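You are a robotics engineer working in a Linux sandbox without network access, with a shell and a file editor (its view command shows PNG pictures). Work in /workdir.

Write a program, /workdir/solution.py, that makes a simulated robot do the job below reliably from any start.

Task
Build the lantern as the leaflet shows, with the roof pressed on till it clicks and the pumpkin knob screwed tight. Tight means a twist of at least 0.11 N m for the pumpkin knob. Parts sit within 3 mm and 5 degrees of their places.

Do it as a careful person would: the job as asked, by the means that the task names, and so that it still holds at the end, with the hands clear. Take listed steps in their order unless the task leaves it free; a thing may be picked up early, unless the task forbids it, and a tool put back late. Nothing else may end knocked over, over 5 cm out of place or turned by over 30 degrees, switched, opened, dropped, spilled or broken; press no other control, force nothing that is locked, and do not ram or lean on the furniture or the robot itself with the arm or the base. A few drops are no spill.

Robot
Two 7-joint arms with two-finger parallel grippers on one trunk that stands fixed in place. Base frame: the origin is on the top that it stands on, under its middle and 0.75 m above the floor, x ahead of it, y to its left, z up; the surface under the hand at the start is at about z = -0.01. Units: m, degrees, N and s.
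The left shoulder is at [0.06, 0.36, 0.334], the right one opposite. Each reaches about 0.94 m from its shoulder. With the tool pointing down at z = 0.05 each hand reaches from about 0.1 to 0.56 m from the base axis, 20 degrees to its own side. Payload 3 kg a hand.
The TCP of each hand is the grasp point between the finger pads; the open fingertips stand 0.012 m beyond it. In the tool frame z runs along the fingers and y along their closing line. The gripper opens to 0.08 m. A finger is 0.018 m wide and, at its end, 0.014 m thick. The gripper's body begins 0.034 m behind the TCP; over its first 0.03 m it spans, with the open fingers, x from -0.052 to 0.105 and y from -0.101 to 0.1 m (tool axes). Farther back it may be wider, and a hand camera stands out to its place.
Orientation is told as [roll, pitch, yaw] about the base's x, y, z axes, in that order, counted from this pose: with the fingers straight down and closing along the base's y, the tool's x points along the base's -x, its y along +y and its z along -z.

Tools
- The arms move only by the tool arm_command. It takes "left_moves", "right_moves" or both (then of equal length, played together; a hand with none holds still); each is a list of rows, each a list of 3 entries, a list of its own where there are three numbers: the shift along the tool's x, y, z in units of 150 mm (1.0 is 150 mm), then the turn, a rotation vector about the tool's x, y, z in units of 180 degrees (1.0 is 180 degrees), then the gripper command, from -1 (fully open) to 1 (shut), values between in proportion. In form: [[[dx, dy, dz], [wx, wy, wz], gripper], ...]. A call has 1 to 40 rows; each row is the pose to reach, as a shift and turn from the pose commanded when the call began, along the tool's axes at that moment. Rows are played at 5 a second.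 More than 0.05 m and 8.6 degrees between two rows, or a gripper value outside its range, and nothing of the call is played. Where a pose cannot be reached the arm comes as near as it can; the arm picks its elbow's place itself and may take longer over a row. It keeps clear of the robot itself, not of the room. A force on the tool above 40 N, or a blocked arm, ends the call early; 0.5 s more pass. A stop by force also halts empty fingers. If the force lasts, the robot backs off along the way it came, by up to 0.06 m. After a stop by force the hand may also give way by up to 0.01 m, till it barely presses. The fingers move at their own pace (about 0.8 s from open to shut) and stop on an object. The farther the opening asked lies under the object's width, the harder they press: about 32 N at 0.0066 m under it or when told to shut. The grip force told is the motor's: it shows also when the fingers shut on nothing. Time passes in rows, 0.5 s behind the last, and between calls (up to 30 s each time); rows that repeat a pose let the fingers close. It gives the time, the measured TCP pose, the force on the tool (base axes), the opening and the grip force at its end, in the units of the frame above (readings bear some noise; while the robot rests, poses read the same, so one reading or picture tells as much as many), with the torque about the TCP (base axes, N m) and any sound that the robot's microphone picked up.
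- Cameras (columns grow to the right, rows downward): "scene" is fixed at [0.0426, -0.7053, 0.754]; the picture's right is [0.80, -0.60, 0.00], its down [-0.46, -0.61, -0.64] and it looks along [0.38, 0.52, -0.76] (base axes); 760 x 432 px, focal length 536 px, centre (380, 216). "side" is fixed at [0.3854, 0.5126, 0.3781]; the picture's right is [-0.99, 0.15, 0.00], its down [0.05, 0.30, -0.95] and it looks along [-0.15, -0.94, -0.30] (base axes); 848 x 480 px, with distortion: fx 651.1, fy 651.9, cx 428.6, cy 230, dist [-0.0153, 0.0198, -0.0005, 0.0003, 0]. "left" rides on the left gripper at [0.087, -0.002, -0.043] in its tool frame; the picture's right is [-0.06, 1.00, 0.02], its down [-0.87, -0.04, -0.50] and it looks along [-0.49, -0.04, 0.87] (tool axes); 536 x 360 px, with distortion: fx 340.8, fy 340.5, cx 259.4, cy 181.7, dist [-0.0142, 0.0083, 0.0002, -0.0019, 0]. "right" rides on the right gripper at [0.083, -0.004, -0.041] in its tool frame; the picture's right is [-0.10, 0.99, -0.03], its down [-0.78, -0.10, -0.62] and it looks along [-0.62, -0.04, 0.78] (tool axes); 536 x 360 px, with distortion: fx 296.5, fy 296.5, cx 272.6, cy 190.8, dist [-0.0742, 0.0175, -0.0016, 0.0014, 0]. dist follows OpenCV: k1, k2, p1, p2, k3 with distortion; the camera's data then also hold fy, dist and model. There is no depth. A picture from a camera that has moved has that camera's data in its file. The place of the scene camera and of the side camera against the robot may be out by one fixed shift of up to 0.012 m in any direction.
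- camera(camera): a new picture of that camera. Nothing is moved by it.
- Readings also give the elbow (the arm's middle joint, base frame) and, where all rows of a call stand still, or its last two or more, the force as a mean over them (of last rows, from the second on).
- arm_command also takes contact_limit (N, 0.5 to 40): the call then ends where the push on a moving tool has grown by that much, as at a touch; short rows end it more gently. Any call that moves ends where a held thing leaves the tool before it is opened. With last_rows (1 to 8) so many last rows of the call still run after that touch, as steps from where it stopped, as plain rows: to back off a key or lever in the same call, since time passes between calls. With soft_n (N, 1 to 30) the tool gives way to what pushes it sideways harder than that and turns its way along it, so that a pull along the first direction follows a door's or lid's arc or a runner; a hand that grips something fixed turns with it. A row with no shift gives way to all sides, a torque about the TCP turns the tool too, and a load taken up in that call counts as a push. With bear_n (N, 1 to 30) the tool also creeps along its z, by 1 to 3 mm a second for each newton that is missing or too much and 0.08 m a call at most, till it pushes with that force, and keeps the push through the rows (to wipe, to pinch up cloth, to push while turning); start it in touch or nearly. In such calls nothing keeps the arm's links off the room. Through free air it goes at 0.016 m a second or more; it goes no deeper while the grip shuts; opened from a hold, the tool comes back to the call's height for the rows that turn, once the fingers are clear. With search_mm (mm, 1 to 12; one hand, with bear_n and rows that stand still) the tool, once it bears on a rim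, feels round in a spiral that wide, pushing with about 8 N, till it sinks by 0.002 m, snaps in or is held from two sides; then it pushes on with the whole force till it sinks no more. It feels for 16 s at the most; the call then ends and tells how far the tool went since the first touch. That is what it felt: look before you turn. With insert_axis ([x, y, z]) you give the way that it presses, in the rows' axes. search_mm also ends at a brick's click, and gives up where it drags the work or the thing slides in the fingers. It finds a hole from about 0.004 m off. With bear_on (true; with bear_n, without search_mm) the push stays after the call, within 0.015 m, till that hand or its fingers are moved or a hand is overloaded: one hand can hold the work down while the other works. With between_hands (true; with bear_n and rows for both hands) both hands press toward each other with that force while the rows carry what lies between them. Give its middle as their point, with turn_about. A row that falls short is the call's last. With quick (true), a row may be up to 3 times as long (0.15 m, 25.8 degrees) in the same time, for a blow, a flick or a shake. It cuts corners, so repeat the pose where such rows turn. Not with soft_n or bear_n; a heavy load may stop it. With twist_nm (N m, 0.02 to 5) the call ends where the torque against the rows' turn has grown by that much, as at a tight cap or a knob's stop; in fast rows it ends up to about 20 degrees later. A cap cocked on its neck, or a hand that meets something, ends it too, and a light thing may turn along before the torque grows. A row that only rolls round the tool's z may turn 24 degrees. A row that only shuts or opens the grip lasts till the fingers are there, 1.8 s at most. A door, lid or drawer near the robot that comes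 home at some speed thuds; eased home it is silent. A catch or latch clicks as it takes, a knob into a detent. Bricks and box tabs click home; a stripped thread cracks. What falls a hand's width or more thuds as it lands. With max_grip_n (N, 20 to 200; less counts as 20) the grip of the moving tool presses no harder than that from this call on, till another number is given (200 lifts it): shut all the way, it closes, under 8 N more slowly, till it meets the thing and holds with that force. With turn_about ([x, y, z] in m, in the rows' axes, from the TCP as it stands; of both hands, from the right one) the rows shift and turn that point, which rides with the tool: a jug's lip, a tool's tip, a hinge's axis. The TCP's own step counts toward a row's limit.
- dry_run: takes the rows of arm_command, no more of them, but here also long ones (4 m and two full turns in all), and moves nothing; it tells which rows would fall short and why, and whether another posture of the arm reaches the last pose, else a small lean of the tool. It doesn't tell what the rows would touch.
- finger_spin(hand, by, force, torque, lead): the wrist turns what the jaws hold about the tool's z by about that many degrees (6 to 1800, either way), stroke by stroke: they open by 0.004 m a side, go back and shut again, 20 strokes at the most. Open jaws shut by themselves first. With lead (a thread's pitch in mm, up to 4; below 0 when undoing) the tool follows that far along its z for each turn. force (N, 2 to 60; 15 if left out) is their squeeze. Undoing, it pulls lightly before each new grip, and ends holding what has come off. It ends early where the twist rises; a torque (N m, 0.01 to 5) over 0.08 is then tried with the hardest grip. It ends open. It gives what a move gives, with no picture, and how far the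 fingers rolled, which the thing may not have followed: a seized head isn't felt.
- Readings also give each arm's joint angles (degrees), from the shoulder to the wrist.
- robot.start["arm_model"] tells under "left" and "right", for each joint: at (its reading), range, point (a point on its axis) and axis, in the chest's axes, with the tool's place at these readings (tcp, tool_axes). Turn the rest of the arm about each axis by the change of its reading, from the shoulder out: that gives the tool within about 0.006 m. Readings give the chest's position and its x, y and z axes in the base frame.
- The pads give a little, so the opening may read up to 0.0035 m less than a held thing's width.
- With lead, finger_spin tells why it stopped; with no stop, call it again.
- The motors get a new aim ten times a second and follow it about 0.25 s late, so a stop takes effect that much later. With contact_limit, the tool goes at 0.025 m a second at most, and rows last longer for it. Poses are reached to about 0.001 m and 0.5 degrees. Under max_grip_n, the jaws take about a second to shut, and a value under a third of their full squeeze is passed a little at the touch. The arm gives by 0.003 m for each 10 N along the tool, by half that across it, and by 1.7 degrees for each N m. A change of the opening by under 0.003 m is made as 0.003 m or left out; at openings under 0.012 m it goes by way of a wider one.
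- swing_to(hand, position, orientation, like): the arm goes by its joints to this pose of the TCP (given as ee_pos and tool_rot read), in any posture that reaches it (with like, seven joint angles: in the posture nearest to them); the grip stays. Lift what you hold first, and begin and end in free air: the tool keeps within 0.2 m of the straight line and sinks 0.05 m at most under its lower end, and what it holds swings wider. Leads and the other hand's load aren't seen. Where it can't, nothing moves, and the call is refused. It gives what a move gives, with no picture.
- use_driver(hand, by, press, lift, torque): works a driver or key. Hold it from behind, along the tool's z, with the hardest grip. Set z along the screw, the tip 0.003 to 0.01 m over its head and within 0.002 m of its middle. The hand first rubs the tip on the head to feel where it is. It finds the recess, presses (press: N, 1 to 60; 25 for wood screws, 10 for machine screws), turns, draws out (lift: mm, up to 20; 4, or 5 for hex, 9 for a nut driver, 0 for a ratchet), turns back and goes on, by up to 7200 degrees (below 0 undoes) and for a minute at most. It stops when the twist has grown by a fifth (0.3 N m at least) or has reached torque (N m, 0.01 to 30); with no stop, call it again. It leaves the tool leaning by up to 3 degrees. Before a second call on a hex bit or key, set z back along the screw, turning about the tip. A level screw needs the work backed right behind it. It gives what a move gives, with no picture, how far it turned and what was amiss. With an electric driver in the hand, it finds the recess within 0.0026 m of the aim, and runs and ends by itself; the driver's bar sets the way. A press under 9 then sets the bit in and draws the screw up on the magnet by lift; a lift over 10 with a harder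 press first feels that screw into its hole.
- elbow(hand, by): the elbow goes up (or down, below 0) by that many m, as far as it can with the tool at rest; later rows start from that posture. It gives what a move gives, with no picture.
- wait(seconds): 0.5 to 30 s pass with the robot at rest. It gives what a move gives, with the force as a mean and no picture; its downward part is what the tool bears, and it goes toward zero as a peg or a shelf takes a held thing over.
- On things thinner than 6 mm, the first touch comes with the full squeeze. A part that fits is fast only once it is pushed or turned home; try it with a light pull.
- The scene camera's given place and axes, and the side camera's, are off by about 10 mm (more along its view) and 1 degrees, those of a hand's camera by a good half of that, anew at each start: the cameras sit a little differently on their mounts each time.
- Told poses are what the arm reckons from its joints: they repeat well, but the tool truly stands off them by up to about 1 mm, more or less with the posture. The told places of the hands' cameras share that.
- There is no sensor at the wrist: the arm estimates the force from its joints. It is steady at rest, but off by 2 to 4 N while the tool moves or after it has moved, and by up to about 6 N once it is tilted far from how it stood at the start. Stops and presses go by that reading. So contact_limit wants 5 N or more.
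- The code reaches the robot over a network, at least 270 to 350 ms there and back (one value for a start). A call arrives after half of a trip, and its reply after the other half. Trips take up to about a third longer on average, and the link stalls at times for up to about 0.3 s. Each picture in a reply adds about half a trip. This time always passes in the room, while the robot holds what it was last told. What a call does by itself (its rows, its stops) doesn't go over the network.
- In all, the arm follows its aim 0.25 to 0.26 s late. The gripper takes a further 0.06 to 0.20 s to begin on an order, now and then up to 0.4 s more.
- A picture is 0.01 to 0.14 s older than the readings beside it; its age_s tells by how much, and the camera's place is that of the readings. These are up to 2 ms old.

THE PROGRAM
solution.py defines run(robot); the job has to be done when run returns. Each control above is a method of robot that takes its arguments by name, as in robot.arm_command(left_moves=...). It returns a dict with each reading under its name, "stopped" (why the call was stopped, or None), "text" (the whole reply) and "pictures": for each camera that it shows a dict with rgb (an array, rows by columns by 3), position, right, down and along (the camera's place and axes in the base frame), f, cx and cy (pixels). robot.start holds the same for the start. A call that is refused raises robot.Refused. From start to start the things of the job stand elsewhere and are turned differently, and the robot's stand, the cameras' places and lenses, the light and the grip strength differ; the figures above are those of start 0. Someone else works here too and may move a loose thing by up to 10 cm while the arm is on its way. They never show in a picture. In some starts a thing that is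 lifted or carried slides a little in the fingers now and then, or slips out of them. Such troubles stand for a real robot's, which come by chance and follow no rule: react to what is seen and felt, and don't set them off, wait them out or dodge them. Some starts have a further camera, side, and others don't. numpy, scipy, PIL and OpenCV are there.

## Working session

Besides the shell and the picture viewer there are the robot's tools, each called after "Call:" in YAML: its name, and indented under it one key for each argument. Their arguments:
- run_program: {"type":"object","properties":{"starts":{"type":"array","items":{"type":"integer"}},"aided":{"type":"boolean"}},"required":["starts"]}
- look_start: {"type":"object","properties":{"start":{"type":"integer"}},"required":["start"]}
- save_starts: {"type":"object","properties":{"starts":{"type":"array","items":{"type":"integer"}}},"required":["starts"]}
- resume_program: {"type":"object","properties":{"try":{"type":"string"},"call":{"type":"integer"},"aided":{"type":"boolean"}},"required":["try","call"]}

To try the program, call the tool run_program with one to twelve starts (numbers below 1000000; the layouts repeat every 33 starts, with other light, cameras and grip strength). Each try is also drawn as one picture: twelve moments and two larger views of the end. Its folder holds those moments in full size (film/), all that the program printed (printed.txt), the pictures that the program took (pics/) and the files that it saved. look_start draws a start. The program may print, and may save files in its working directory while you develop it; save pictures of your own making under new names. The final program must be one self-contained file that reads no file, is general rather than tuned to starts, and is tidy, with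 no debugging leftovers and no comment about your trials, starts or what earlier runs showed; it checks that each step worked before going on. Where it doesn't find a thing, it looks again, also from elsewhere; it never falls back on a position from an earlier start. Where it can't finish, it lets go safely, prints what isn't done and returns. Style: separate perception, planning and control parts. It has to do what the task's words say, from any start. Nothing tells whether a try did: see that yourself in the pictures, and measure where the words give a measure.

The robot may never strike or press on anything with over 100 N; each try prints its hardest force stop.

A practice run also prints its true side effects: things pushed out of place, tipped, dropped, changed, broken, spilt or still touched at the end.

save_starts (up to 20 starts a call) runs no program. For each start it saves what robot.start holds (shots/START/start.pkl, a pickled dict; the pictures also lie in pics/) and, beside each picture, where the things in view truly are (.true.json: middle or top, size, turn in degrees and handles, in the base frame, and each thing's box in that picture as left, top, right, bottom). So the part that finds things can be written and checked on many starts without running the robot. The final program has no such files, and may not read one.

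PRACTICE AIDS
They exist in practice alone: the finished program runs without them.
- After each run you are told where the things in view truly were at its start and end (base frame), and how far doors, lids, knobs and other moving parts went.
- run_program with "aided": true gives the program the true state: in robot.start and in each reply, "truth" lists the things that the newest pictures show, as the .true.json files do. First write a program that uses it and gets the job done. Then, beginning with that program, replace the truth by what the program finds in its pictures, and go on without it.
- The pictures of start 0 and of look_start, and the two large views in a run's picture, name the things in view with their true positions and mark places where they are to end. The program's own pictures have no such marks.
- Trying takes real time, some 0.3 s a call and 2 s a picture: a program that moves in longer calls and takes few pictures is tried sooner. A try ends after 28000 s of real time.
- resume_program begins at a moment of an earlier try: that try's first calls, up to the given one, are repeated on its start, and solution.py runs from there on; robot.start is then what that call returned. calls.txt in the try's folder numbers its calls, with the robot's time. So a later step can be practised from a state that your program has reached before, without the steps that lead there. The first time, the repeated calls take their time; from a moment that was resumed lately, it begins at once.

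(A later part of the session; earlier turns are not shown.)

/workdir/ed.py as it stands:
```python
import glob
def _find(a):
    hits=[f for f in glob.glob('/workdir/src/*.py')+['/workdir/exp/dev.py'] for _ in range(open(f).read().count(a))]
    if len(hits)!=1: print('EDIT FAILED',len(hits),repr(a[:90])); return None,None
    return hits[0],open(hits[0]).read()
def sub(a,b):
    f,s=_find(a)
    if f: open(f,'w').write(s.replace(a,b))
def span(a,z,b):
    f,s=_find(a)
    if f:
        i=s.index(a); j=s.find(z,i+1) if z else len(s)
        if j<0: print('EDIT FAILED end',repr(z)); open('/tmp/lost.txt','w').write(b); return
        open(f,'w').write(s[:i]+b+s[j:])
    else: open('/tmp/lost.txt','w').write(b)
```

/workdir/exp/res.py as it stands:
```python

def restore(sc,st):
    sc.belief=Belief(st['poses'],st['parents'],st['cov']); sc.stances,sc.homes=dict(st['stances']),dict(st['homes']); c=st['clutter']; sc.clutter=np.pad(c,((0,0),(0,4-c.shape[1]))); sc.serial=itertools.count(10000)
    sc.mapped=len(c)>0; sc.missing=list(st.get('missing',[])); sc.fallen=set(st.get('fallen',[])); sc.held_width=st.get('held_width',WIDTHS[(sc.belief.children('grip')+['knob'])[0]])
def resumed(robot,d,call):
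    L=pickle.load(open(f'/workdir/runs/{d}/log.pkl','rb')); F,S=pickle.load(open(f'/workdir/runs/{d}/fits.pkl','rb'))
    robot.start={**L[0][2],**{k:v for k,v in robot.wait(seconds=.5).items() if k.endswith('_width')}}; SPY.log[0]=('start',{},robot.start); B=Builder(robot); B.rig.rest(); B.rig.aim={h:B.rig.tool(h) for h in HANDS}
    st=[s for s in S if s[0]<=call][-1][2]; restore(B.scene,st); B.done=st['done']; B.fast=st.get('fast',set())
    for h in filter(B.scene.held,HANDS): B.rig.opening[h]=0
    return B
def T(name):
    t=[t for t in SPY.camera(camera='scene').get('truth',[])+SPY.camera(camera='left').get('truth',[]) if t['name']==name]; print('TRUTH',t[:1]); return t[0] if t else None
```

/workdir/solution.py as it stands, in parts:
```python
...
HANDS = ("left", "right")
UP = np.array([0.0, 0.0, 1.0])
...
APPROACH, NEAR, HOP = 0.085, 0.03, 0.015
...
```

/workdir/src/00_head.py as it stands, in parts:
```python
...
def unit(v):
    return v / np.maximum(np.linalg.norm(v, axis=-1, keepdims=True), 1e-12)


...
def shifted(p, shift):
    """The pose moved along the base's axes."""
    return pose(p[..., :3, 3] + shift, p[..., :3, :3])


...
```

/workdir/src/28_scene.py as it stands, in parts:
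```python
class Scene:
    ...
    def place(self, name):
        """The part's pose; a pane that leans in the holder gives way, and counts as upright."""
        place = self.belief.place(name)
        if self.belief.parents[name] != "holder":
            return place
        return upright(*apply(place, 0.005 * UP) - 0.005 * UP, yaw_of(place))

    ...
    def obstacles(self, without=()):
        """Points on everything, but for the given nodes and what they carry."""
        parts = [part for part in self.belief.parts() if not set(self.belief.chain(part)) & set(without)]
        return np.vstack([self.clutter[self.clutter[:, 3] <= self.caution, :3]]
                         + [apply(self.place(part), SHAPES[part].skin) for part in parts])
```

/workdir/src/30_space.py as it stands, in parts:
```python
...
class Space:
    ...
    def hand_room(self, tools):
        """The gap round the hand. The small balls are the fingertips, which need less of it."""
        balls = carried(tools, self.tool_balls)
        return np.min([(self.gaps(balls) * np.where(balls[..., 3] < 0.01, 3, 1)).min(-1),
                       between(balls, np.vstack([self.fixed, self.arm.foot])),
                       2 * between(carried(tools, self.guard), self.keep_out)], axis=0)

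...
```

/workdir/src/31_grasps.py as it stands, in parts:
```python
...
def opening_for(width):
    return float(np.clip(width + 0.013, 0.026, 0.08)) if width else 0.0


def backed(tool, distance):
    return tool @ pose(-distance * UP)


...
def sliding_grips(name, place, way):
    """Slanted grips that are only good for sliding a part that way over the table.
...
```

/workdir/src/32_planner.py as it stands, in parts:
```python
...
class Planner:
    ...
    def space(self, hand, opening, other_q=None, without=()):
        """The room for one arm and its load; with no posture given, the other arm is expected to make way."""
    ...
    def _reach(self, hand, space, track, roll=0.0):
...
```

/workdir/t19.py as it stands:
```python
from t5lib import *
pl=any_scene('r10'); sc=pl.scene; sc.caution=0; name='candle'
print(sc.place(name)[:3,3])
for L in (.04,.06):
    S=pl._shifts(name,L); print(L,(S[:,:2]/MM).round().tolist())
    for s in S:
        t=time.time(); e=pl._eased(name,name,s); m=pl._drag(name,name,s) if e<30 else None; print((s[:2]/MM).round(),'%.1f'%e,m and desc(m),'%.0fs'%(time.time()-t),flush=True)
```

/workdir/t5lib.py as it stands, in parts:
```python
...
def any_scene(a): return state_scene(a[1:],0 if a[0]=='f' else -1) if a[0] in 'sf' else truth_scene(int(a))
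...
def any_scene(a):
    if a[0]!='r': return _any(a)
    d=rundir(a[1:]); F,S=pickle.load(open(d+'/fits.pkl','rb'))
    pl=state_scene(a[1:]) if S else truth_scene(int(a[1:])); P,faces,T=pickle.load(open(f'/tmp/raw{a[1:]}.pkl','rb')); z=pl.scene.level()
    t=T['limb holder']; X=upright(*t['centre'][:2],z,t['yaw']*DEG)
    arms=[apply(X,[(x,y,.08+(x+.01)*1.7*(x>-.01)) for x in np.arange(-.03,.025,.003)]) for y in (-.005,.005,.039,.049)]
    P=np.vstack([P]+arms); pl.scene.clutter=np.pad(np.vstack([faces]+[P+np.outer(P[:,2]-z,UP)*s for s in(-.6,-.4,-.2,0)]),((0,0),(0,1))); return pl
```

View /workdir/v/a.png

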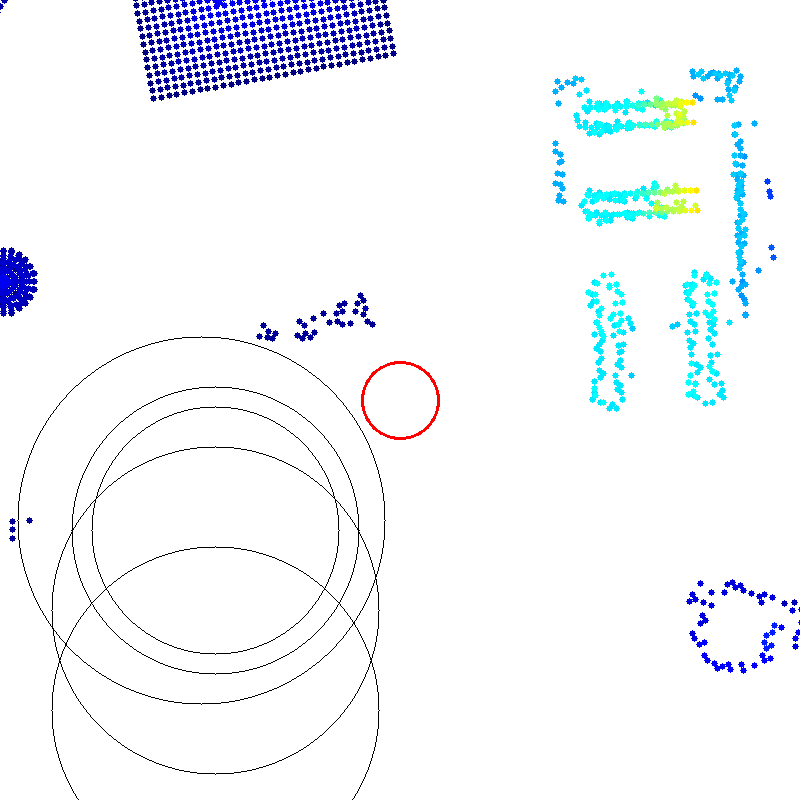

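```bash
cd /workdir && cat src/24_search.py src/25_fallen.py src/26_relief.py src/28_scene.py
```

```text
# What gives a part away from afar: colours, the height at which they show, and their patch's size.
CUES = {"frame": ((GOLD, 0.02, 0.016), (BLACK, 0.014, 0.035)),
        "holder": tuple((colour, 0.055, 0.06) for colour in PANES.values()),
        "roof": ((BLACK, 0.015, 0.035),), "candle": ((CREAM, 0.035, 0.014),), "knob": ((ORANGE, 0.013, 0.011),),
        **{name: ((colour, 0.02, 0.03),) for name, colour in PANES.items()}}
SYMMETRY = {"frame": 4, "roof": 4, "candle": 24, "knob": 24, "holder": 2, **dict.fromkeys(PANES, 2)}
IN_HOLDER = spread(1.5, 0.7, 0.7, 5, 0.3, 0.7)
SEATED = spread(0.5, 0.5, 3, 0.7, 0.7, 0.5)
CONFIRMED, STILL_THERE = 0.55, 0.42  # shares of an outline: to find a part, and to keep it


def play(name, parent, local):
    """The doubt about a part at rest: it is small for the ways in which its support holds it."""
    if parent != "table":
        return IN_HOLDER if parent == "holder" else SEATED
    up = abs(local[2, :3])
    flat = up.max() > np.cos(0.3 * DEG) and apply(local, SHAPES[name].skin)[:, 2].min() < 0.002
    doubt = spread(*(6 - 5.8 * up), *(6 * up)) if flat else spread(6, 6, 6, 8, 8, 8)
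    return doubt * (1, 1, 1, 1, 1, SYMMETRY[name] < 24)


def table_grid(corners, cell, z):
    xs, ys = (np.arange(low, high, cell) for low, high in np.transpose(corners))
    return np.stack(np.meshgrid(xs, ys, [z], indexing="ij"), -1)[:, :, 0]


def colour_at(belief, views, colour, points):
    """How much the points show the colour, as a mean over the views that see them."""
    total, count = np.zeros((2,) + points.shape[:-1])
    for view in views:
        pixels, shown = view.project(belief.camera(view), points)
        if shown.any():
            total[shown] += likeness(colour, view.colours(pixels[shown]))
            count += shown
    return total / np.maximum(count, min(2, len(views)))


def likely_spots(belief, views, name, count, cell=0.005):
    """The places on the table that have the most of the part's colours in a patch of its size."""
    grid = table_grid(TABLE, cell, belief.place("table")[2, 3])
    cue = 1.0
    for colour, height, size in CUES[name]:
        like = colour_at(belief, views, colour, grid + height * UP)
        patch, around = (ndimage.gaussian_filter(like, k * size / cell) for k in (1, 1.8))
        cue = cue * np.maximum(patch - around, 0.1 * patch)
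    peaks = (cue == ndimage.maximum_filter(cue, 9)) & (cue > 0.1 ** len(CUES[name]) * cue.max())
    return grid[peaks][np.argsort(-cue[peaks])[:count]]


def nearest_views(belief, views, spot, count):
    """The views that show the place best."""
    ring = spot + turn(2, np.arange(8) * np.pi / 4) @ (0.04, 0, 0.03)
    merit = np.array([view.project(belief.camera(view), ring)[1].mean() ** 2
                      / np.linalg.norm(belief.camera(view)[:3, 3] - spot) for view in views])
    return [views[k] for k in np.argsort(-merit)[:count] if merit[k] > 0]


def best_overlay(belief, views, shape, guesses):
    """The guessed pose, and shift of it, whose outline best divides the shape's colours from others."""
    span = 0.35 * shape.radius + 0.005
    shifts = table_grid([(-span, -span), (span, span)], span / 6.5, 0.0).reshape(-1, 3)
    scores = np.zeros((len(guesses), len(shifts)))
    for (k, guess), view in itertools.product(enumerate(guesses), views):
        camera = belief.camera(view)
        rim = span / 8
        points, outward, colours = shape.outline(apply(inverse(guess), camera[:3, 3]), shape.radius / 8, rim)
        sides = apply(guess, [points - rim * outward, points + rim * outward])
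        pixels, shown = view.project(camera, np.swapaxes(sides, 0, 1)[:, :, None] + shifts)
        like = likenesses(colours, view.colours(pixels))
        scores[k] += ((like[:, 0] - like[:, 1]) * shown.all(1)).mean(0)
    k, shift = np.unravel_index(scores.argmax(), scores.shape)
    return shifted(guesses[k], shifts[shift])


def fill_holder(belief, views, panes):
    """Puts each pane into the holder's slot that shows its colour."""
    upper_half = np.array(list(itertools.product(np.linspace(-0.04, 0.04, 7), (-0.003, 0.003), (0.06, 0.072))))
    spots = np.array([apply(belief.place("holder") @ slot, upper_half) for slot in HOLDER_SLOTS])
    match = np.array([colour_at(belief, views, PANES[pane], spots).mean(1) for pane in panes])
    for pane, slot in zip(panes, linear_sum_assignment(-match)[1]):
        belief.put(pane, "holder", HOLDER_SLOTS[slot], IN_HOLDER)


def group_of(belief, name):
    """The part with all that it carries: their names, and one shape for them."""
    if name not in belief.poses:
        return ([name, *PANES], FULL_HOLDER) if name == "holder" else ([name], SHAPES[name])
    group, back = [part for part in belief.parts() if name in belief.chain(part)], inverse(belief.place(name))
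    return group, Shape(*(Solid(solid.colour, apply(back @ belief.place(part), solid.corners))
                          for part in group for solid in SHAPES[part].solids))


def standing_guesses(prior, views, name):
    """Poses in which the part, with all that it carries, may stand upright on the table."""
    group, shape = group_of(prior, name)
    spots, yaws = likely_spots(prior, views, name, 10), np.arange(0, 2 * np.pi / SYMMETRY[name], 15 * DEG)
    if name in prior.poses and len(group) > 1:
        spots = prior.place(name)[:3, 3] + table_grid([(-0.1, -0.1), (0.11, 0.11)], 0.066, 0.0).reshape(-1, 3)
        yaws = yaw_of(prior.place(name)) + np.arange(-3, 4) * 15 * DEG
    taken = [prior.place(part)[:3, 3] for part in prior.children("table") if part != name]
    for spot in spots:
        near = nearest_views(prior, views, spot, 3)
        if near and all(np.linalg.norm(spot - place) > 0.03 for place in taken):
            yield best_overlay(prior, near, shape, pose(spot, turn(2, yaws)))


def put_to_test(prior, views, name, parent, guess):
    """Fits the part from a guessed pose. Returns the share of its outline that is confirmed, and the belief."""
    belief, near, local = prior.copy(), nearest_views(prior, views, guess[:3, 3], 5), inverse(prior.place(parent)) @ guess
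    belief.put(name, parent, local, play(name, parent, local))
    if name == "holder" and name not in prior.poses:
        fill_holder(belief, near or views, list(PANES))
    elif name == "holder":
        for pane in belief.children(name):
            belief.loosen(pane, IN_HOLDER)
    belief, tally = fit(belief, near, group_of(prior, name)[0], (10, 7, 4, 2, 2))
    shown = any(in_view(belief, view, name) > 0.75 for view in near)
    return shown * np.mean([support(counts) for counts in tally.values() if counts.any()] or [0]), belief


def find(prior, views, name, fallen):
    """Searches the table for a part. Returns the belief with it, or None."""
    found = list(fallen_trials(prior, views, name)) if fallen else []
    if name not in PANES:
        found += [put_to_test(prior, views, name, "table", guess) for guess in standing_guesses(prior, views, name)]
    share, belief = max(found, key=lambda entry: entry[0], default=(0, None))
    DEBUG("find", name, [entry[0] for entry in found])
    return belief if share > CONFIRMED else None


def unexplained_colour(belief, view, name):
    """Two maps at half size: how much a pixel speaks for or against the part, and the depth of the other parts."""
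    camera, pixels = belief.camera(view), view.grid(2)
    rgb, ends = view.colours(pixels), camera[:3, 3] + unit(view.rays(camera, pixels)).reshape(-1, 3)
    depths, colours = np.stack([SHAPES[part].first_hit(apply(inverse(place), camera[:3, 3]), apply(inverse(place), ends))
                                for part, place in belief.places().items() if part != name], 1)
    explained = np.isfinite(depths.min(0)) * likenesses(np.choose(depths.argmin(0), colours), rgb.reshape(-1, 3))
    like = likeness(SHAPES[name].solids[0].colour, rgb)
    like = np.maximum(like, ndimage.binary_fill_holes(like > 0.4)) * (1 - 0.6 * explained.reshape(like.shape))
    return (like - 0.4).astype(np.float32), depths.min(0).reshape(like.shape).astype(np.float32)


def best_cover(belief, maps, solid, spot, rng, count=400):
    """The pose near the spot, in any attitude, in which the solid covers its colour best in the maps of the views."""
    points, normals = solid.patches(160, rng)
    middles, rots = np.tile(spot + 0.02 * UP, (count, 1)), rot_exp(rng.normal(0, 3, (count, 3)))
    for scatter in np.geomspace(1, 0.04, 16):
        fresh = scatter * rng.random((count, 1))
        middles, rots = middles + rng.normal(0, 0.03, (count, 3)) * fresh, rot_exp(rng.normal(0, 0.7, (count, 3)) * fresh) @ rots
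        middles[:, 2] = np.maximum(middles[:, 2], spot[2] - ((solid.corners - solid.middle) @ rots[:, 2].T).min(0))
        surface, scores = middles[:, None] + (points - solid.middle) @ np.swapaxes(rots, 1, 2), np.zeros(count)
        for view, (gain, depth) in maps.items():
            camera = belief.camera(view)
            (pixels, shown), sight = view.project(camera, surface), camera[:3, 3] - surface
            shown &= sample(depth, pixels / 2, cv2.INTER_NEAREST) > np.linalg.norm(sight, axis=-1)
            scores += (sample(gain, pixels / 2) * shown * (unit(sight) @ rots * normals).sum(-1).clip(0)).sum(1)
        fittest = np.argsort(-scores)[np.arange(count) // 6]
        middles, rots = middles[fittest], rots[fittest]
    return pose(middles[0], rots[0]) @ pose(-solid.middle)


def turned_over(name, place, axis, angle):
    middle = SHAPES[name].solids[0].middle
    return place @ pose(middle, turn(axis, angle)) @ pose(-middle)


def laid_flat(name, place, level):
    """The nearest pose in which the part lies on the table with one of its axes upright."""
    axes, middle = np.vstack([place[:3, :3].T, -place[:3, :3].T]), SHAPES[name].solids[0].middle
    top = axes[axes[:, 2].argmax()]
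    rot = rot_exp(unit(np.cross(top, UP)) * np.arccos(min(top[2], 1))) @ place[:3, :3]
    flat = pose(apply(place, middle), rot) @ pose(-middle)
    return shifted(flat, (level - apply(flat, SHAPES[name].skin)[:, 2].min()) * UP)


def sorted_out(belief, views, name, place, dropped_at):
    """Of the poses with this outline: a pane the way up that its picture shows, a round part with its y level."""
    if SYMMETRY[name] == 24:
        return place @ pose(rot=turn(2, np.arctan2(place[2, 1], place[2, 0])))
    if name not in PANES:
        return place
    spots = np.array([(side * MOTIFS[name][0], 0, MOTIFS[name][1]) for side in (-1, 1)])

    def brightness(guess):
        seen = [view.project(belief.camera(view), apply(guess, spots)) for view in views]
        return np.mean([view.colours(pixels).max(-1) * shown + 0.5 * ~shown for view, (pixels, shown) in zip(views, seen)])

    return min((place, turned_over(name, place, 1, np.pi)),
               key=lambda guess: brightness(guess) + 0.2 * np.linalg.norm(guess[:3, 3] - dropped_at))


def fallen_trials(prior, views, name):
    """Tests where a fallen part may be: in its seat, back in the holder, lying flat, or propped up anyhow."""
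    rng, dropped_at, level = np.random.default_rng(len(views)), prior.place(name)[:3, 3], prior.place("table")[2, 3]
    others = [prior.poses[pane] for pane in prior.children("holder") if pane != name]
    slots = [slot for slot in HOLDER_SLOTS if name in PANES and all(gap(slot, there)[0] > 0.02 for there in others)]
    for parent, local in [SEATS[name]] + [("holder", slot) for slot in slots]:
        share, belief = put_to_test(prior, views, name, parent, prior.place(parent) @ local)
        yield 1.2 * share * (gap(belief.poses[name], local)[0] < 0.012), belief
    maps = {view: unexplained_colour(prior, view, name) for view in views}
    for spot in likely_spots(prior, views, name, 5):
        near = nearest_views(prior, views, spot, 4)
        cover = best_cover(prior, {view: maps[view] for view in near}, SHAPES[name].solids[0], spot, rng)
        for angle in (0, np.pi / 2 if name in PANES else np.pi):
            share, belief = put_to_test(prior, near, name, "table", turned_over(name, cover, 1, angle))
            if share > STILL_THERE:
                place = sorted_out(belief, near, name, belief.place(name), dropped_at)
                share, belief = put_to_test(prior, near, name, "table", place)
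                yield 0.92 * share, belief
                yield put_to_test(prior, near, name, "table", laid_flat(name, place, level))


def texture(view):
    """The picture at half size with its shading taken out."""
    small = cv2.pyrDown(view.light) ** (1 / GAMMA)
    return small - cv2.GaussianBlur(small, (0, 0), 3)


def stereo_points(belief, view, partners, levels):
    """The view's edges in space, where two partner views agree on their height."""
    def pooled(a, b):
        return cv2.blur(cv2.transform(a * b, np.ones((1, 3))), (7, 7))

    camera, pixels, own = belief.camera(view), view.grid(2), texture(view)
    half, energy = np.diag([0.5, 0.5, 1.0]), pooled(own, own)
    rays = camera[:3, :3] @ np.linalg.inv(half @ view.lens)
    match = np.zeros((len(partners) + 1, len(levels)) + own.shape[:2], np.float32)
    for k, partner in enumerate(partners):
        there, image = belief.camera(partner), texture(partner)
        for i, z in enumerate(levels):
            plane = np.eye(3) + np.outer(camera[:3, 3] - there[:3, 3], UP) / (z - camera[2, 3])
            moved = cv2.warpPerspective(image, half @ partner.lens @ there[:3, :3].T @ plane @ rays,
                                        own.shape[1::-1], flags=cv2.INTER_LINEAR | cv2.WARP_INVERSE_MAP)
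            match[k, i] = 2 * pooled(own, moved) / (energy + pooled(moved, moved) + 0.001)
    match = np.sort(match, axis=0)[-2:].mean(0)
    heights, top = levels[match.argmax(0)], match.max(0)
    rival = np.where(abs(levels[:, None, None] - heights) > 0.025, match, -1).max(0)
    slope = np.sqrt((np.array(np.gradient(own, axis=(0, 1))) ** 2).sum((0, 3)))
    free = sample(cv2.erode(view.robot_depth, np.ones((5, 5))), pixels / view.COARSE, cv2.INTER_NEAREST) > 1
    sure = (top > 0.7) & (rival < top - 0.15) & free & (slope > 0.4 * cv2.dilate(slope, np.ones((11, 11))))
    return view.on_level(camera, pixels[sure], heights[sure, None])


def find_board(points, level, rng):
    """The largest leaning board among the points: (points on all of its face, which points it explains)."""
    trios = points[rng.integers(len(points), size=(600, 1)).repeat(3, 1)]
    trios[:, 1:] = points[cKDTree(points).query(trios[:, 1:] + rng.normal(0, 0.06, (600, 2, 3)))[1]]
    normals = unit(np.cross(trios[:, 1] - trios[:, 0], trios[:, 2] - trios[:, 0]))
    close = abs(points @ normals.T - (normals * trios[:, 0]).sum(1)) < 0.004
    on = close[:, (close.sum(0) * (abs(abs(normals[:, 2]) - 0.6) < 0.15)).argmax()]
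    for _ in range(3):
        if on.sum() < 80:
            return None
        middle = points[on].mean(0)
        normal = np.linalg.svd(points[on] - middle, full_matrices=False)[2][2]
        across = unit(np.cross(normal, UP))
        side, off = (points - middle) @ across, abs((points - middle) @ normal)
        marks = np.sort(side[off < 0.005])
        run = max(np.split(marks, np.flatnonzero(np.diff(marks) > 0.07) + 1), key=len)
        on = (off < 0.005) & (side >= run[0]) & (side <= run[-1])
    nearby = (off < 0.02) & (side > run[0] - 0.01) & (side < run[-1] + 0.01)
    if np.ptp(run) < 0.1 or on.sum() < 0.6 * nearby.sum() or abs(normal[2]) > 0.8:
        return None
    rise = np.cross(normal, across)
    sides, heights = np.meshgrid(np.arange(run[0], run[-1], 0.008), np.arange(level, TALLEST, 0.007))
    face = middle + sides.reshape(-1, 1) * across + (heights.reshape(-1, 1) - middle[2]) * rise / rise[2]
    return face, nearby


def map_clutter(belief, views, robot_balls, rng):
    """Points on all that stands on the table besides the parts and the robot.

    Leaflets are completed to their full height. Other things are drawn out to twice the height that is seen,
    since thin rods on top of them may have been missed: a fourth column tells how far a point is drawn out.
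    """
    level = belief.place("table")[2, 3]
    levels = level + 0.5 - 1 / np.linspace(1 / 0.51, 1 / (0.5 - TALLEST), 90)
    points = np.vstack([stereo_points(belief, view, [v for v in views[max(k - 2, 0):k + 3]
                                                     if v is not view and v.hand == view.hand], levels)
                        for k, view in enumerate(views)])
    points = points[points[:, 2] > level + 0.007]
    points = points[cKDTree(points).query(points, 12)[0][:, -1] < 0.012]
    points = thinned(points, 0.005)
    points = points[between(np.pad(points, ((0, 0), (0, 1)))[:, None], robot_balls) > 0.025]
    for part in belief.children("table"):
        local, shape = apply(inverse(belief.place(part)), points), group_of(belief, part)[1]
        points = points[((local < shape.low - 0.018) | (local > shape.high + 0.018)).any(1)]
    faces = []
    while len(points) > 150 and (board := find_board(points, level, rng)):
        faces.append(board[0])
        points = points[~board[1]]
    columns = np.vstack([np.insert(points + np.outer(points[:, 2] - level, UP) * share, 3, share, axis=1)
                         for share in np.linspace(-0.5, 1, 7)])
    return np.vstack([np.insert(face, 3, 0, axis=1) for face in faces] + [thinned(columns, 0.008)])


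class Scene:
    """What is known about the table: where the parts are and what else stands there."""

    STANCE = spread(0.5, 0.5, 0.5, 0.08, 0.08, 0.08)
    GRIP = spread(0.5, 0.1, 0.5, 0.15, 0.5, 0.15)

    def __init__(self):
        self.belief, self.stances, self.serial = Belief(), {}, itertools.count()
        self.clutter, self.mapped, self.homes, self.fallen = np.zeros((0, 4)), False, {}, set()
        self.missing = [name for name in CUES if name not in PANES]
        self.excuse, self.caution, self.held_width = 0.0, 1.0, 0.0
        self.belief.put("table", None, pose((0, 0, -0.005)), spread(0, 0, 8))
        for hand in HANDS:
            self.belief.put(hand, None, pose(), spread(4, 4, 5, 0.5, 0.5, 0.5))

    def level(self):
        return self.belief.place("table")[2, 3]

    def seat(self, name):
        return self.belief.place(SEATS[name][0]) @ SEATS[name][1]

    def place(self, name):
        """The part's pose; a pane that leans in the holder gives way, and counts as upright."""
        place = self.belief.place(name)
        if self.belief.parents[name] != "holder":
            return place
        return upright(*apply(place, 0.005 * UP) - 0.005 * UP, yaw_of(place))

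    def base_of(self, name):
        """The thing on the table that carries the part, or the part itself."""
        return self.belief.chain(name)[1]

    def held(self, hand):
        """The part in this hand, if any."""
        holds = hand in self.stances and self.belief.parents.get("grip") == self.stances[hand][0]
        return self.belief.children("grip")[0] if holds else None

    def grasp(self, name):
        """The tool's pose in the frame of the part that it holds."""
        return inverse(self.belief.poses["grip"] @ self.belief.poses[name])

    def stand(self, hand, q, told):
        """Notes a hand's posture. The error of its told pose changes as far as the posture does."""
        belief, node = self.belief, next(self.serial)
        if hand in self.stances:
            old, old_q, old_told = self.stances[hand]
            share = np.exp(-np.linalg.norm(q - old_q) / (200 * DEG) - 0.01)
            kept = blend(pose(), inverse(old_told) @ belief.poses[old], share)
            belief.put(node, None, told @ kept, self.STANCE * np.sqrt(1 - share ** 2))
            belief.inherit(node, old, share)
            belief.parents = {child: node if parent == old else parent for child, parent in belief.parents.items()}
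        else:
            belief.put(node, None, told, self.STANCE)
        self.stances[hand] = node, q, told
        return node

    def play(self, name):
        return play(name, self.belief.parents[name], self.belief.poses[name])

    def take(self, hand, name, grasp, width):
        self.belief.put("grip", self.stances[hand][0], pose(), self.GRIP)
        self.belief.put(name, "grip", inverse(grasp), np.zeros(6))
        self.fallen.discard(name)
        self.held_width = width
        self.unsettle(name)

    def leave(self, name, parent, local):
        """Notes that the part now stands on the table or in another part."""
        if self.belief.parents[name] == "grip":
            self.belief.drop("grip")
        self.belief.put(name, parent, local, play(name, parent, local) / (1 + 2 * (parent == "roof")))

    def miss(self, name):
        """Notes that the thing that carries the part has to be found again."""
        if self.belief.parents[name] != "grip" and self.base_of(name) not in self.missing:
            self.missing.append(self.base_of(name))

    def lose(self, name):
        """Notes that the part may have fallen."""
        self.leave(name, "table", pose(self.belief.place(name)[:3, 3] * (1, 1, 0)))
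        self.fallen.add(name)
        self.miss(name)

    def unsettle(self, name, scale=1.0):
        """Allows for the part to have slipped in the fingers or to have been nudged."""
        parent = self.belief.parents[name]
        if parent == "grip":
            wobble = 3 * (self.held_width != WIDTHS[name])
            self.belief.loosen("grip", scale * spread(2, 0, 2, wobble, 0.3 if name == "knob" else 3))
            self.belief.loosen(name, scale * spread(0, 0, 0, yaw=4 * (name == "roof")))
        else:
            self.belief.loosen(self.base_of(name), scale * 0.3 * self.play(self.base_of(name)))
            if parent != "table":
                self.belief.loosen(name, min(scale, 1) * self.play(name))

    def update(self, views, names):
        """Takes in the views. Returns those of the named parts, and of their bases, that should show but do not."""
        trials, parents, doubtful = [], self.belief.parents, []
        bases = [self.base_of(name) for name in names if parents[name] != "grip"]
        for reaches in ((12, 8, 5, 3, 2, 2), (30, 22, 15, 10, 6, 3, 2, 2)):
            for name in doubtful:
                self.unsettle(name, 3)
            belief, tally = fit(self.belief, views, self.belief.parts(), reaches)
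            DEBUG("update", views, belief, tally, names)
            shares = {part: support(counts, self.excuse if parents[part] == "table" else 0.7) for part, counts in tally.items()}
            shown = [part for part, counts in tally.items() if counts[:, 1].sum() > 20]
            sought = [part for part in (*bases, *names) if part in shown or part in bases and part in names]
            trials.append((sum(support(tally[part]) for part in sought) - 0.09 * len(trials), self.belief.copy(), reaches, belief, shares))
            doubtful = [part for part in dict.fromkeys(sought) if support(tally[part]) < CONFIRMED]
            if not doubtful:
                break
        _, prior, reaches, self.belief, shares = max(trials, key=lambda trial: trial[0])
        confirmed = [part for part, share in shares.items() if share > STILL_THERE]
        if set(shown) - set(confirmed):
            self.belief = fit(prior, views, confirmed, reaches)[0]
        return [part for part in sought if part not in confirmed]

    def lower(self, name, depth):
        """Notes that the part should have sunk by that much."""
        self.belief.poses[name] = shifted(self.belief.poses[name], -depth * UP)
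        self.belief.loosen(name, np.pad((0.2, 0.2, 0.7), (0, 3)) * depth)

    def turned_along(self, views, angle):
        """Follows the frame, which may have turned clockwise by up to that angle. Returns how far it did."""
        self.age()
        before, trials = self.belief.poses["frame"], []
        group = [part for part in self.belief.parts() if "frame" in self.belief.chain(part)]
        for guess in np.arange(0, max(angle - 8 * DEG, -85 * DEG), -8 * DEG):
            prior = self.belief.copy()
            prior.poses["frame"] = before @ pose(rot=turn(2, guess))
            prior.loosen("frame", 0.3 * self.play("frame"))
            belief, tally = fit(prior, views, group, (12, 8, 5, 3, 2, 2))
            trials.append((support(np.vstack(list(tally.values()))), belief))
            DEBUG("update", views, belief, tally, [])
            if trials[-1][0] > 0.62:
                break
        self.belief = max(trials, key=lambda trial: trial[0])[1]
        return wrap(yaw_of(inverse(before) @ self.belief.poses["frame"]), np.pi / 2)

    def age(self):
        """Lets old measurements fade, so that an error in them does not last."""
        belief, current = self.belief, [stance[0] for stance in self.stances.values()]
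        for node in [node for node in belief.poses if isinstance(node, int) and node not in current]:
            belief.drop(node)
        for part in belief.children("table"):
            belief.loosen(part, 0.015 * self.play(part))
        for pane in belief.children("holder"):
            belief.loosen(pane, 0.25 * IN_HOLDER)

    def search(self, views, name):
        """Looks for a part anywhere on the table."""
        belief = find(self.belief, views, name, name in self.fallen)
        if belief:
            dragged = self.belief.place(name)[:3, 3] - self.homes[name] if name in self.homes else 0
            self.belief, self.homes[name] = belief, belief.place(name)[:3, 3] - dragged
            self.missing.remove(name)
        return belief is not None

    def obstacles(self, without=()):
        """Points on everything, but for the given nodes and what they carry."""
        parts = [part for part in self.belief.parts() if not set(self.belief.chain(part)) & set(without)]
        return np.vstack([self.clutter[self.clutter[:, 3] <= self.caution, :3]]
                         + [apply(self.place(part), SHAPES[part].skin) for part in parts])
```

```bash
cd /workdir && cat src/20_view.py src/22_belief.py
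```

```text
# ======================================================================================
# PERCEPTION
# ======================================================================================

# colour: (hue, hue tolerance, least saturation, most saturation)
HUES = {ORANGE: (19, 13, 0.62, 2), YELLOW: (47, 13, 0.45, 2), GREEN: (100, 32, 0.38, 2),
        PURPLE: (275, 32, 0.33, 2), CREAM: (50, 30, 0.095, 0.33), GOLD: (42, 22, 0.45, 2),
        WOOD: (27, 15, 0.33, 0.85), VIVID: (0, 360, 0.33, 2)}
GAMMA = 2.2


def likeness(colour, rgb):
    """How much each value, balanced on the table top, looks like the colour: from 0 to 1."""
    hsv = cv2.cvtColor(np.asarray(rgb, np.float32).reshape(1, -1, 3), cv2.COLOR_RGB2HSV)
    hue, saturation, value = np.moveaxis(hsv.reshape(rgb.shape), -1, 0)
    if colour in (BLACK, GLOSSY):
        return ramp(value, 0.9, 0.45) * ramp(saturation * value, 0.2, 0.1)
    if colour == STEEL:
        return ramp(value, 0.35, 0.9) * ramp(saturation, 0.35, 0.2)
    middle, tolerance, least, most = HUES[colour]
    return (ramp(abs(wrap(hue - middle, 360)), 1.25 * tolerance, 0.75 * tolerance)
            * ramp(saturation, 0.7 * least, 1.2 * least)
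            * ramp(saturation, 1.15 * most, 0.9 * most) * ramp(value, 0.1, 0.22))


def likenesses(colours, rgb):
    """The same with one colour for each row."""
    like = np.zeros(rgb.shape[:-1])
    for colour in np.unique(colours):
        like[colours == colour] = likeness(colour, rgb[colours == colour])
    return like


def sample(image, pixels, how=cv2.INTER_LINEAR):
    """The image's values at an array of (column, row) pairs."""
    flat = np.asarray(pixels, np.float32).reshape(-1, 2)
    grid = np.pad(flat, ((0, -len(flat) % 256 or 256), (0, 0))).reshape(-1, 256, 2)
    values = cv2.remap(image, grid, None, how, borderMode=cv2.BORDER_REPLICATE)
    return values.reshape((-1,) + image.shape[2:])[:len(flat)].reshape(pixels.shape[:-1] + image.shape[2:])


class View:
    """A picture of a hand's camera, undistorted and balanced so that the table top is (1, 1, 1)."""

    COARSE = 4

    def __init__(self, picture, hand, stance, bracket, robot_balls, places):
        told = camera_pose(picture)
        self.hand, self.stance, self.bracket = hand, stance, bracket
        self.lens = np.array([[picture["f"], 0, picture["cx"] - 0.5],
                              [0, picture.get("fy", picture["f"]), picture["cy"] - 0.5], [0, 0, 1]])
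        self.height, self.width = picture["rgb"].shape[:2]
        maps = cv2.initUndistortRectifyMap(self.lens, np.asarray(picture.get("dist", np.zeros(5)), float),
                                           None, self.lens, (self.width, self.height), cv2.CV_32FC1)
        raw = cv2.remap(np.asarray(picture["rgb"], np.uint8), *maps, cv2.INTER_CUBIC,
                        borderMode=cv2.BORDER_REPLICATE)
        pixels = self.grid(self.COARSE)
        self.robot_depth = ball_depth(robot_balls, told[:3, 3], unit(self.rays(told, pixels))).astype(np.float32)
        spots, bare = self.on_level(told, pixels, 0.0), np.isinf(self.robot_depth)
        for name, place in places.items():
            bare[bare] = ~SHAPES[name].hides(apply(inverse(place), told[:3, 3]), apply(inverse(place), spots[bare]))
        white = self._table_colour(sample(cv2.blur(raw, (3, 3)), pixels).astype(np.float32), spots, bare)
        self.light = cv2.GaussianBlur((raw / white) ** GAMMA, (0, 0), 0.6)

    @staticmethod
    def _table_colour(colours, spots, bare):
        top = colours.max(-1)
        grey = bare & (np.ptp(colours, axis=-1) < 0.3 * top) & (top > 0.55 * np.percentile(top, 80))
        table = grey & (abs(spots[..., 0] - 0.22) < 0.2) & (abs(spots[..., 1]) < 0.9)
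        chosen = next(m for m in (table, grey, top >= 0) if m.sum() > 150)
        return np.median(colours[chosen], axis=0).clip(10)

    def grid(self, step):
        return np.stack(np.meshgrid(np.arange(0, self.width, step), np.arange(0, self.height, step)), -1)

    def colours(self, pixels):
        return sample(self.light, pixels) ** (1 / GAMMA)

    def project(self, camera, points):
        """Pixels of the points, and whether they lie in the picture with no robot in the way."""
        local = (points - camera[:3, 3]) @ camera[:3, :3]
        pixels = local[..., :2] / np.maximum(local[..., 2:], 0.01) * np.diag(self.lens)[:2] + self.lens[:2, 2]
        free = sample(self.robot_depth, pixels / self.COARSE, cv2.INTER_NEAREST) > np.linalg.norm(local, axis=-1)
        return pixels, (free & (local[..., 2] > 0.02) & (pixels > 3).all(-1)
                        & (pixels < (self.width - 4, self.height - 4)).all(-1))

    def rays(self, camera, pixels):
        plane = (pixels - self.lens[:2, 2]) / np.diag(self.lens)[:2]
        return plane @ camera[:3, :2].T + camera[:3, 2]

    def on_level(self, camera, pixels, z):
        rays = self.rays(camera, pixels)
        return camera[:3, 3] + rays * (z - camera[2, 3]) / np.minimum(rays[..., 2:], -0.01)

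    def borders(self, pixels, normals, colours, reach):
        """Looks along each normal for the border of a colour: (offset, confidence, whether the colour is inside)."""
        steps = np.arange(-reach - 3, reach + 3.1, 0.5)
        line = pixels[:, None] + steps[:, None] * normals[:, None]
        across = (normals[:, ::-1] * (1.2, -1.2))[:, None]
        profile = sample(self.light, np.stack([line - across, line, line + across])).mean(0)
        like = likenesses(colours, profile ** (1 / GAMMA))
        profile[colours == ORANGE] *= (0.3, 1, 1.5)  # on orange, red changes as much with the shading
        slope = np.linalg.norm(profile[:, 6:-4] - profile[:, 4:-6], axis=2)
        before, here, after = slope[:, :-2], slope[:, 1:-1], slope[:, 2:]
        faint = 0.01 + 0.1 * np.linalg.norm(profile[:, 6:-6], axis=2)
        contrast = np.maximum(like[:, 1:-11], like[:, 3:-9]) - np.minimum(like[:, 9:-3], like[:, 11:-1])
        contrast = np.maximum(contrast, 0.3 * ramp(here / faint, 1, 2.5) * (colours == GLOSSY)[:, None])
        strength = ramp(contrast, 0.05, 0.5) * here / (here + faint) * ((here >= before) & (here > after))
        best = (strength * np.exp(-0.7 * (steps[6:-6] / reach) ** 2)).argmax(1)
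        before, here, after, strength = (x[np.arange(len(best)), best] for x in (before, here, after, strength))
        fine = 0.25 * (after - before) / np.maximum(2 * here - before - after, 1e-6)
        return steps[6:-6][best] + fine.clip(-0.5, 0.5), strength, like[:, 2 * reach] > 0.5


def spread(x, y, z, roll=0.0, pitch=0.0, yaw=0.0):
    """The doubt about a pose in its own axes, from millimetres and degrees."""
    return np.array([x * MM, y * MM, z * MM, roll * DEG, pitch * DEG, yaw * DEG])


class Belief:
    """Uncertain poses, each given in its parent's frame, with their joint covariance.

    Its nodes are the table, the parts, each hand's camera mount (named as the hand)
    and the stances: where a tool truly stood when a picture was taken.
    """

    def __init__(self, poses=(), parents=(), cov=np.zeros((0, 0))):
        self.poses, self.parents, self.cov = dict(poses), dict(parents), cov.copy()

    def copy(self):
        return Belief(self.poses, self.parents, self.cov)

    def parts(self):
        return [node for node in self.poses if node in SHAPES]

    def rows(self, node):
        return 6 * list(self.poses).index(node) + np.arange(6)

    def put(self, node, parent, local, doubt):
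        if node in self.poses:
            self.drop(node)
        self.poses[node], self.parents[node] = local, parent
        self.cov = np.pad(self.cov, (0, 6))
        self.loosen(node, doubt)

    def drop(self, node):
        rows = self.rows(node)
        self.cov = np.delete(np.delete(self.cov, rows, 0), rows, 1)
        del self.poses[node], self.parents[node]

    def loosen(self, node, doubt):
        rows = self.rows(node)
        self.cov[rows, rows] += doubt ** 2

    def inherit(self, node, source, share):
        """Lets a share of the source's error be part of the node's error too."""
        self.cov[self.rows(node)] += share * self.cov[self.rows(source)]
        self.cov[:, self.rows(node)] += share * self.cov[:, self.rows(source)]

    def chain(self, node):
        return [] if node is None else self.chain(self.parents[node]) + [node]

    def children(self, node):
        return [part for part in self.parts() if self.parents[part] == node]

    def place(self, node):
        parent = self.parents[node]
        return self.poses[node] if parent is None else self.place(parent) @ self.poses[node]

    def places(self):
        return {part: self.place(part) for part in self.parts()}

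    def camera(self, view):
        return self.poses[view.stance] @ view.bracket @ self.poses[view.hand]


def visible_outline(belief, view, name, spacing=4):
    """A part's colour borders as the view should show them, in the part's frame."""
    shape, place, camera = SHAPES[name], belief.place(name), belief.camera(view)
    eye = apply(inverse(place), camera[:3, 3])
    pixel = np.linalg.norm(eye - shape.middle) / view.lens[0, 0]
    others = [(SHAPES[part], inverse(there) @ place) for part, there in belief.places().items() if part != name]
    points, outward, colours = shape.outline(eye, spacing * pixel, 1.5 * pixel, others)
    shown = view.project(camera, apply(place, points))[1]
    return points[shown], outward[shown], colours[shown]


def in_view(belief, view, name):
    shape = SHAPES[name]
    corners = np.array(list(itertools.product(*zip(shape.low, shape.middle, shape.high))))
    return view.project(belief.camera(view), apply(belief.place(name), corners))[1].mean()


def edge_terms(belief, view, name, outline, reach):
    """What the view shows at each border point, and the slope of its misfit in pixels along the state."""
    place, camera = belief.place(name), belief.camera(view)
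    points, outward = apply(place, outline[0]), outline[1] @ place[:3, :3].T
    seen, normal = apply(inverse(camera), points), (outward @ camera[:3, :3])[:, :2]
    borders = view.borders(view.project(camera, points)[0], unit(normal), outline[2], reach)
    slopes = np.zeros((len(points), len(belief.cov)))
    movers = [(node, belief.place(node), 1) for node in belief.chain(name)]
    for node, frame, sign in movers + [(view.stance, belief.poses[view.stance], -1), (view.hand, camera, -1)]:
        along = outward @ frame[:3, :3]
        slopes[:, belief.rows(node)] += sign * np.hstack([along, np.cross(apply(inverse(frame), points), along)])
    return *borders, slopes * (view.lens[0, 0] / seen[:, 2] / np.linalg.norm(normal, axis=1))[:, None]


def fit(prior, views, names, reaches=(8, 5, 3, 2, 2)):
    """Moves the belief until the parts' outlines lie on the edges in the views.

    Returns the new belief and, for each part, an array with a row for each view: the numbers of
    border points that were confirmed, that were looked for, and that showed the colour but no edge.
    """
    belief, size = prior.copy(), len(prior.cov)
    step = np.zeros(size)
    for count, reach in enumerate(reaches):
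        if count in (0, len(reaches) - 2):
            outlines = {(k, name): visible_outline(belief, view, name)
                        for k, view in enumerate(views) for name in names if in_view(belief, view, name)}
        stiffness, pull = np.zeros((size, size)), np.zeros(size)
        tally = {name: np.zeros((len(views), 3)) for name in names}
        for (k, name), outline in outlines.items():
            if len(outline[0]):
                misfit, confidence, filled, slopes = edge_terms(belief, views[k], name, outline, reach)
                met = (confidence > 0.15) & (abs(misfit) < 1.3)
                tally[name][k] = met.sum(), len(met), (filled & ~met).sum()
                weight = confidence / (1 + (4 * misfit / reach) ** 2)
                if belief.parents[name] == "table":
                    weight[outline[0][:, 2] < MM] *= 0.2  # the contact shadow blurs a part's foot
                weight /= 0.5 + weight.sum() / 80  # errors along one outline are not independent
                stiffness += slopes.T @ (slopes * weight[:, None])
                pull += slopes.T @ (weight * misfit)
        belief.cov = np.linalg.solve(np.eye(size) + prior.cov @ stiffness, prior.cov)
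        step = belief.cov @ (pull + stiffness @ step)
        belief.poses = {node: local @ nudge(move)
                        for (node, local), move in zip(prior.poses.items(), step.reshape(-1, 6))}
    belief.cov = (belief.cov + belief.cov.T) / 2
    return belief, tally


def support(counts, excuse=0.0):
    """The share of an outline that was confirmed; a handful of points counts for little.

    Shadow, gloss or a backdrop of the same colour can hide an edge: that much of such points is excused.
    """
    confirmed, sought, edgeless = np.reshape(counts, (-1, 3)).sum(0)
    return confirmed / (sought - excuse * edgeless + 5)
```

```bash
cd /workdir && python3 - <<'EOF'
from ed import *
sub("points = points[points[:, 2] > level + 0.007]","points = points[points[:, 2] > max(level, 0) + 0.007]  # over the table and the plates under the arms")
s=open('t5lib.py').read().replace("    t=T['limb holder']","    P=P[P[:,2]>.007]; t=T['limb holder']"); open('t5lib.py','w').write(s)
EOF
timeout 550 python3 t19.py
```

```text
[ 0.1254 -0.4524 -0.007 ]
0.04 [[-28.0, -28.0], [-15.0, -37.0], [-0.0, -40.0], [15.0, -37.0], [28.0, -28.0], [37.0, -15.0]]
[-28. -28.] 6.8 None 3s
[-15. -37.] 20.0 None 3s
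[ -0. -40.] 6.8 None 3s
[ 15. -37.] 20.0 None 3s
[ 28. -28.] 6.5 None 3s
[ 37. -15.] 5.6 None 3s
0.06 [[-55.0, -23.0], [-42.0, -42.0], [-23.0, -55.0], [-0.0, -60.0], [23.0, -55.0], [42.0, -42.0], [55.0, -23.0]]
[-55. -23.] 5.7 None 3s
[-42. -42.] 5.0 None 3s
[-23. -55.] 6.2 None 3s
[ -0. -60.] 20.0 None 3s
[ 23. -55.] 20.0 None 3s
[ 42. -42.] 20.0 None 3s
[ 55. -23.] 5.9 None 3s
```

```bash
cd /workdir && cat > t19.py <<'EOF'
from t5lib import *
pl=any_scene('r10'); sc=pl.scene; sc.caution=0; name='candle'
src=sc.place(name); c=src[:3,3]; P=sc.obstacles([name]); n=P[np.linalg.norm((P-c)[:,:2],axis=1)<.08]; print(len(n),n[:,2].max(initial=0),n.mean(0))
for shift in ((.037,.015,0),(.04,0,0),(.037,-.015,0),(0,-.04,0)):
  shift=np.array(shift); g=sliding_grips(name,src,unit(shift)); tools=(src@g.tools).reshape(-1,4,4)
  for hand in HANDS:
    sp=pl.space(hand,opening_for(g.width),without=[name])
    tr=[tools,backed(tools,APPROACH),shifted(tools,shift/2),shifted(tools,shift),backed(shifted(tools, shift + HOP * UP), RETREAT)]
    ok=np.ones(len(tools),bool); out=[]
    for k in range(len(tr)):
        ok[ok]=sp.hand_room(tr[k][ok])>.002
        cost=pl._reach(hand,sp,[t[ok] for t in tr[:k+1][::-1]])[0] if ok.any() else np.array([])
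        out.append((int(ok.sum()),int(np.isfinite(cost).sum())))
    print(shift,hand,out)
EOF
timeout 550 python3 t19.py
```

```text
4 0.011542630636580842 [ 0.1709 -0.4351  0.006 ]
[0.037 0.015 0.   ] left [(19, 0), (13, 0), (12, 0), (12, 0), (12, 0)]
[0.037 0.015 0.   ] right [(22, 13), (16, 10), (15, 9), (15, 9), (15, 9)]
[0.04 0.   0.  ] left [(19, 0), (13, 0), (10, 0), (6, 0), (6, 0)]
[0.04 0.   0.  ] right [(22, 13), (16, 10), (13, 7), (9, 5), (9, 4)]
[ 0.037 -0.015  0.   ] left [(19, 0), (13, 0), (0, 0), (0, 0), (0, 0)]
[ 0.037 -0.015  0.   ] right [(22, 13), (16, 10), (1, 0), (0, 0), (0, 0)]
[ 0.   -0.04  0.  ] left [(19, 0), (13, 0), (1, 0), (0, 0), (0, 0)]
[ 0.   -0.04  0.  ] right [(22, 13), (16, 10), (1, 1), (0, 0), (0, 0)]
```

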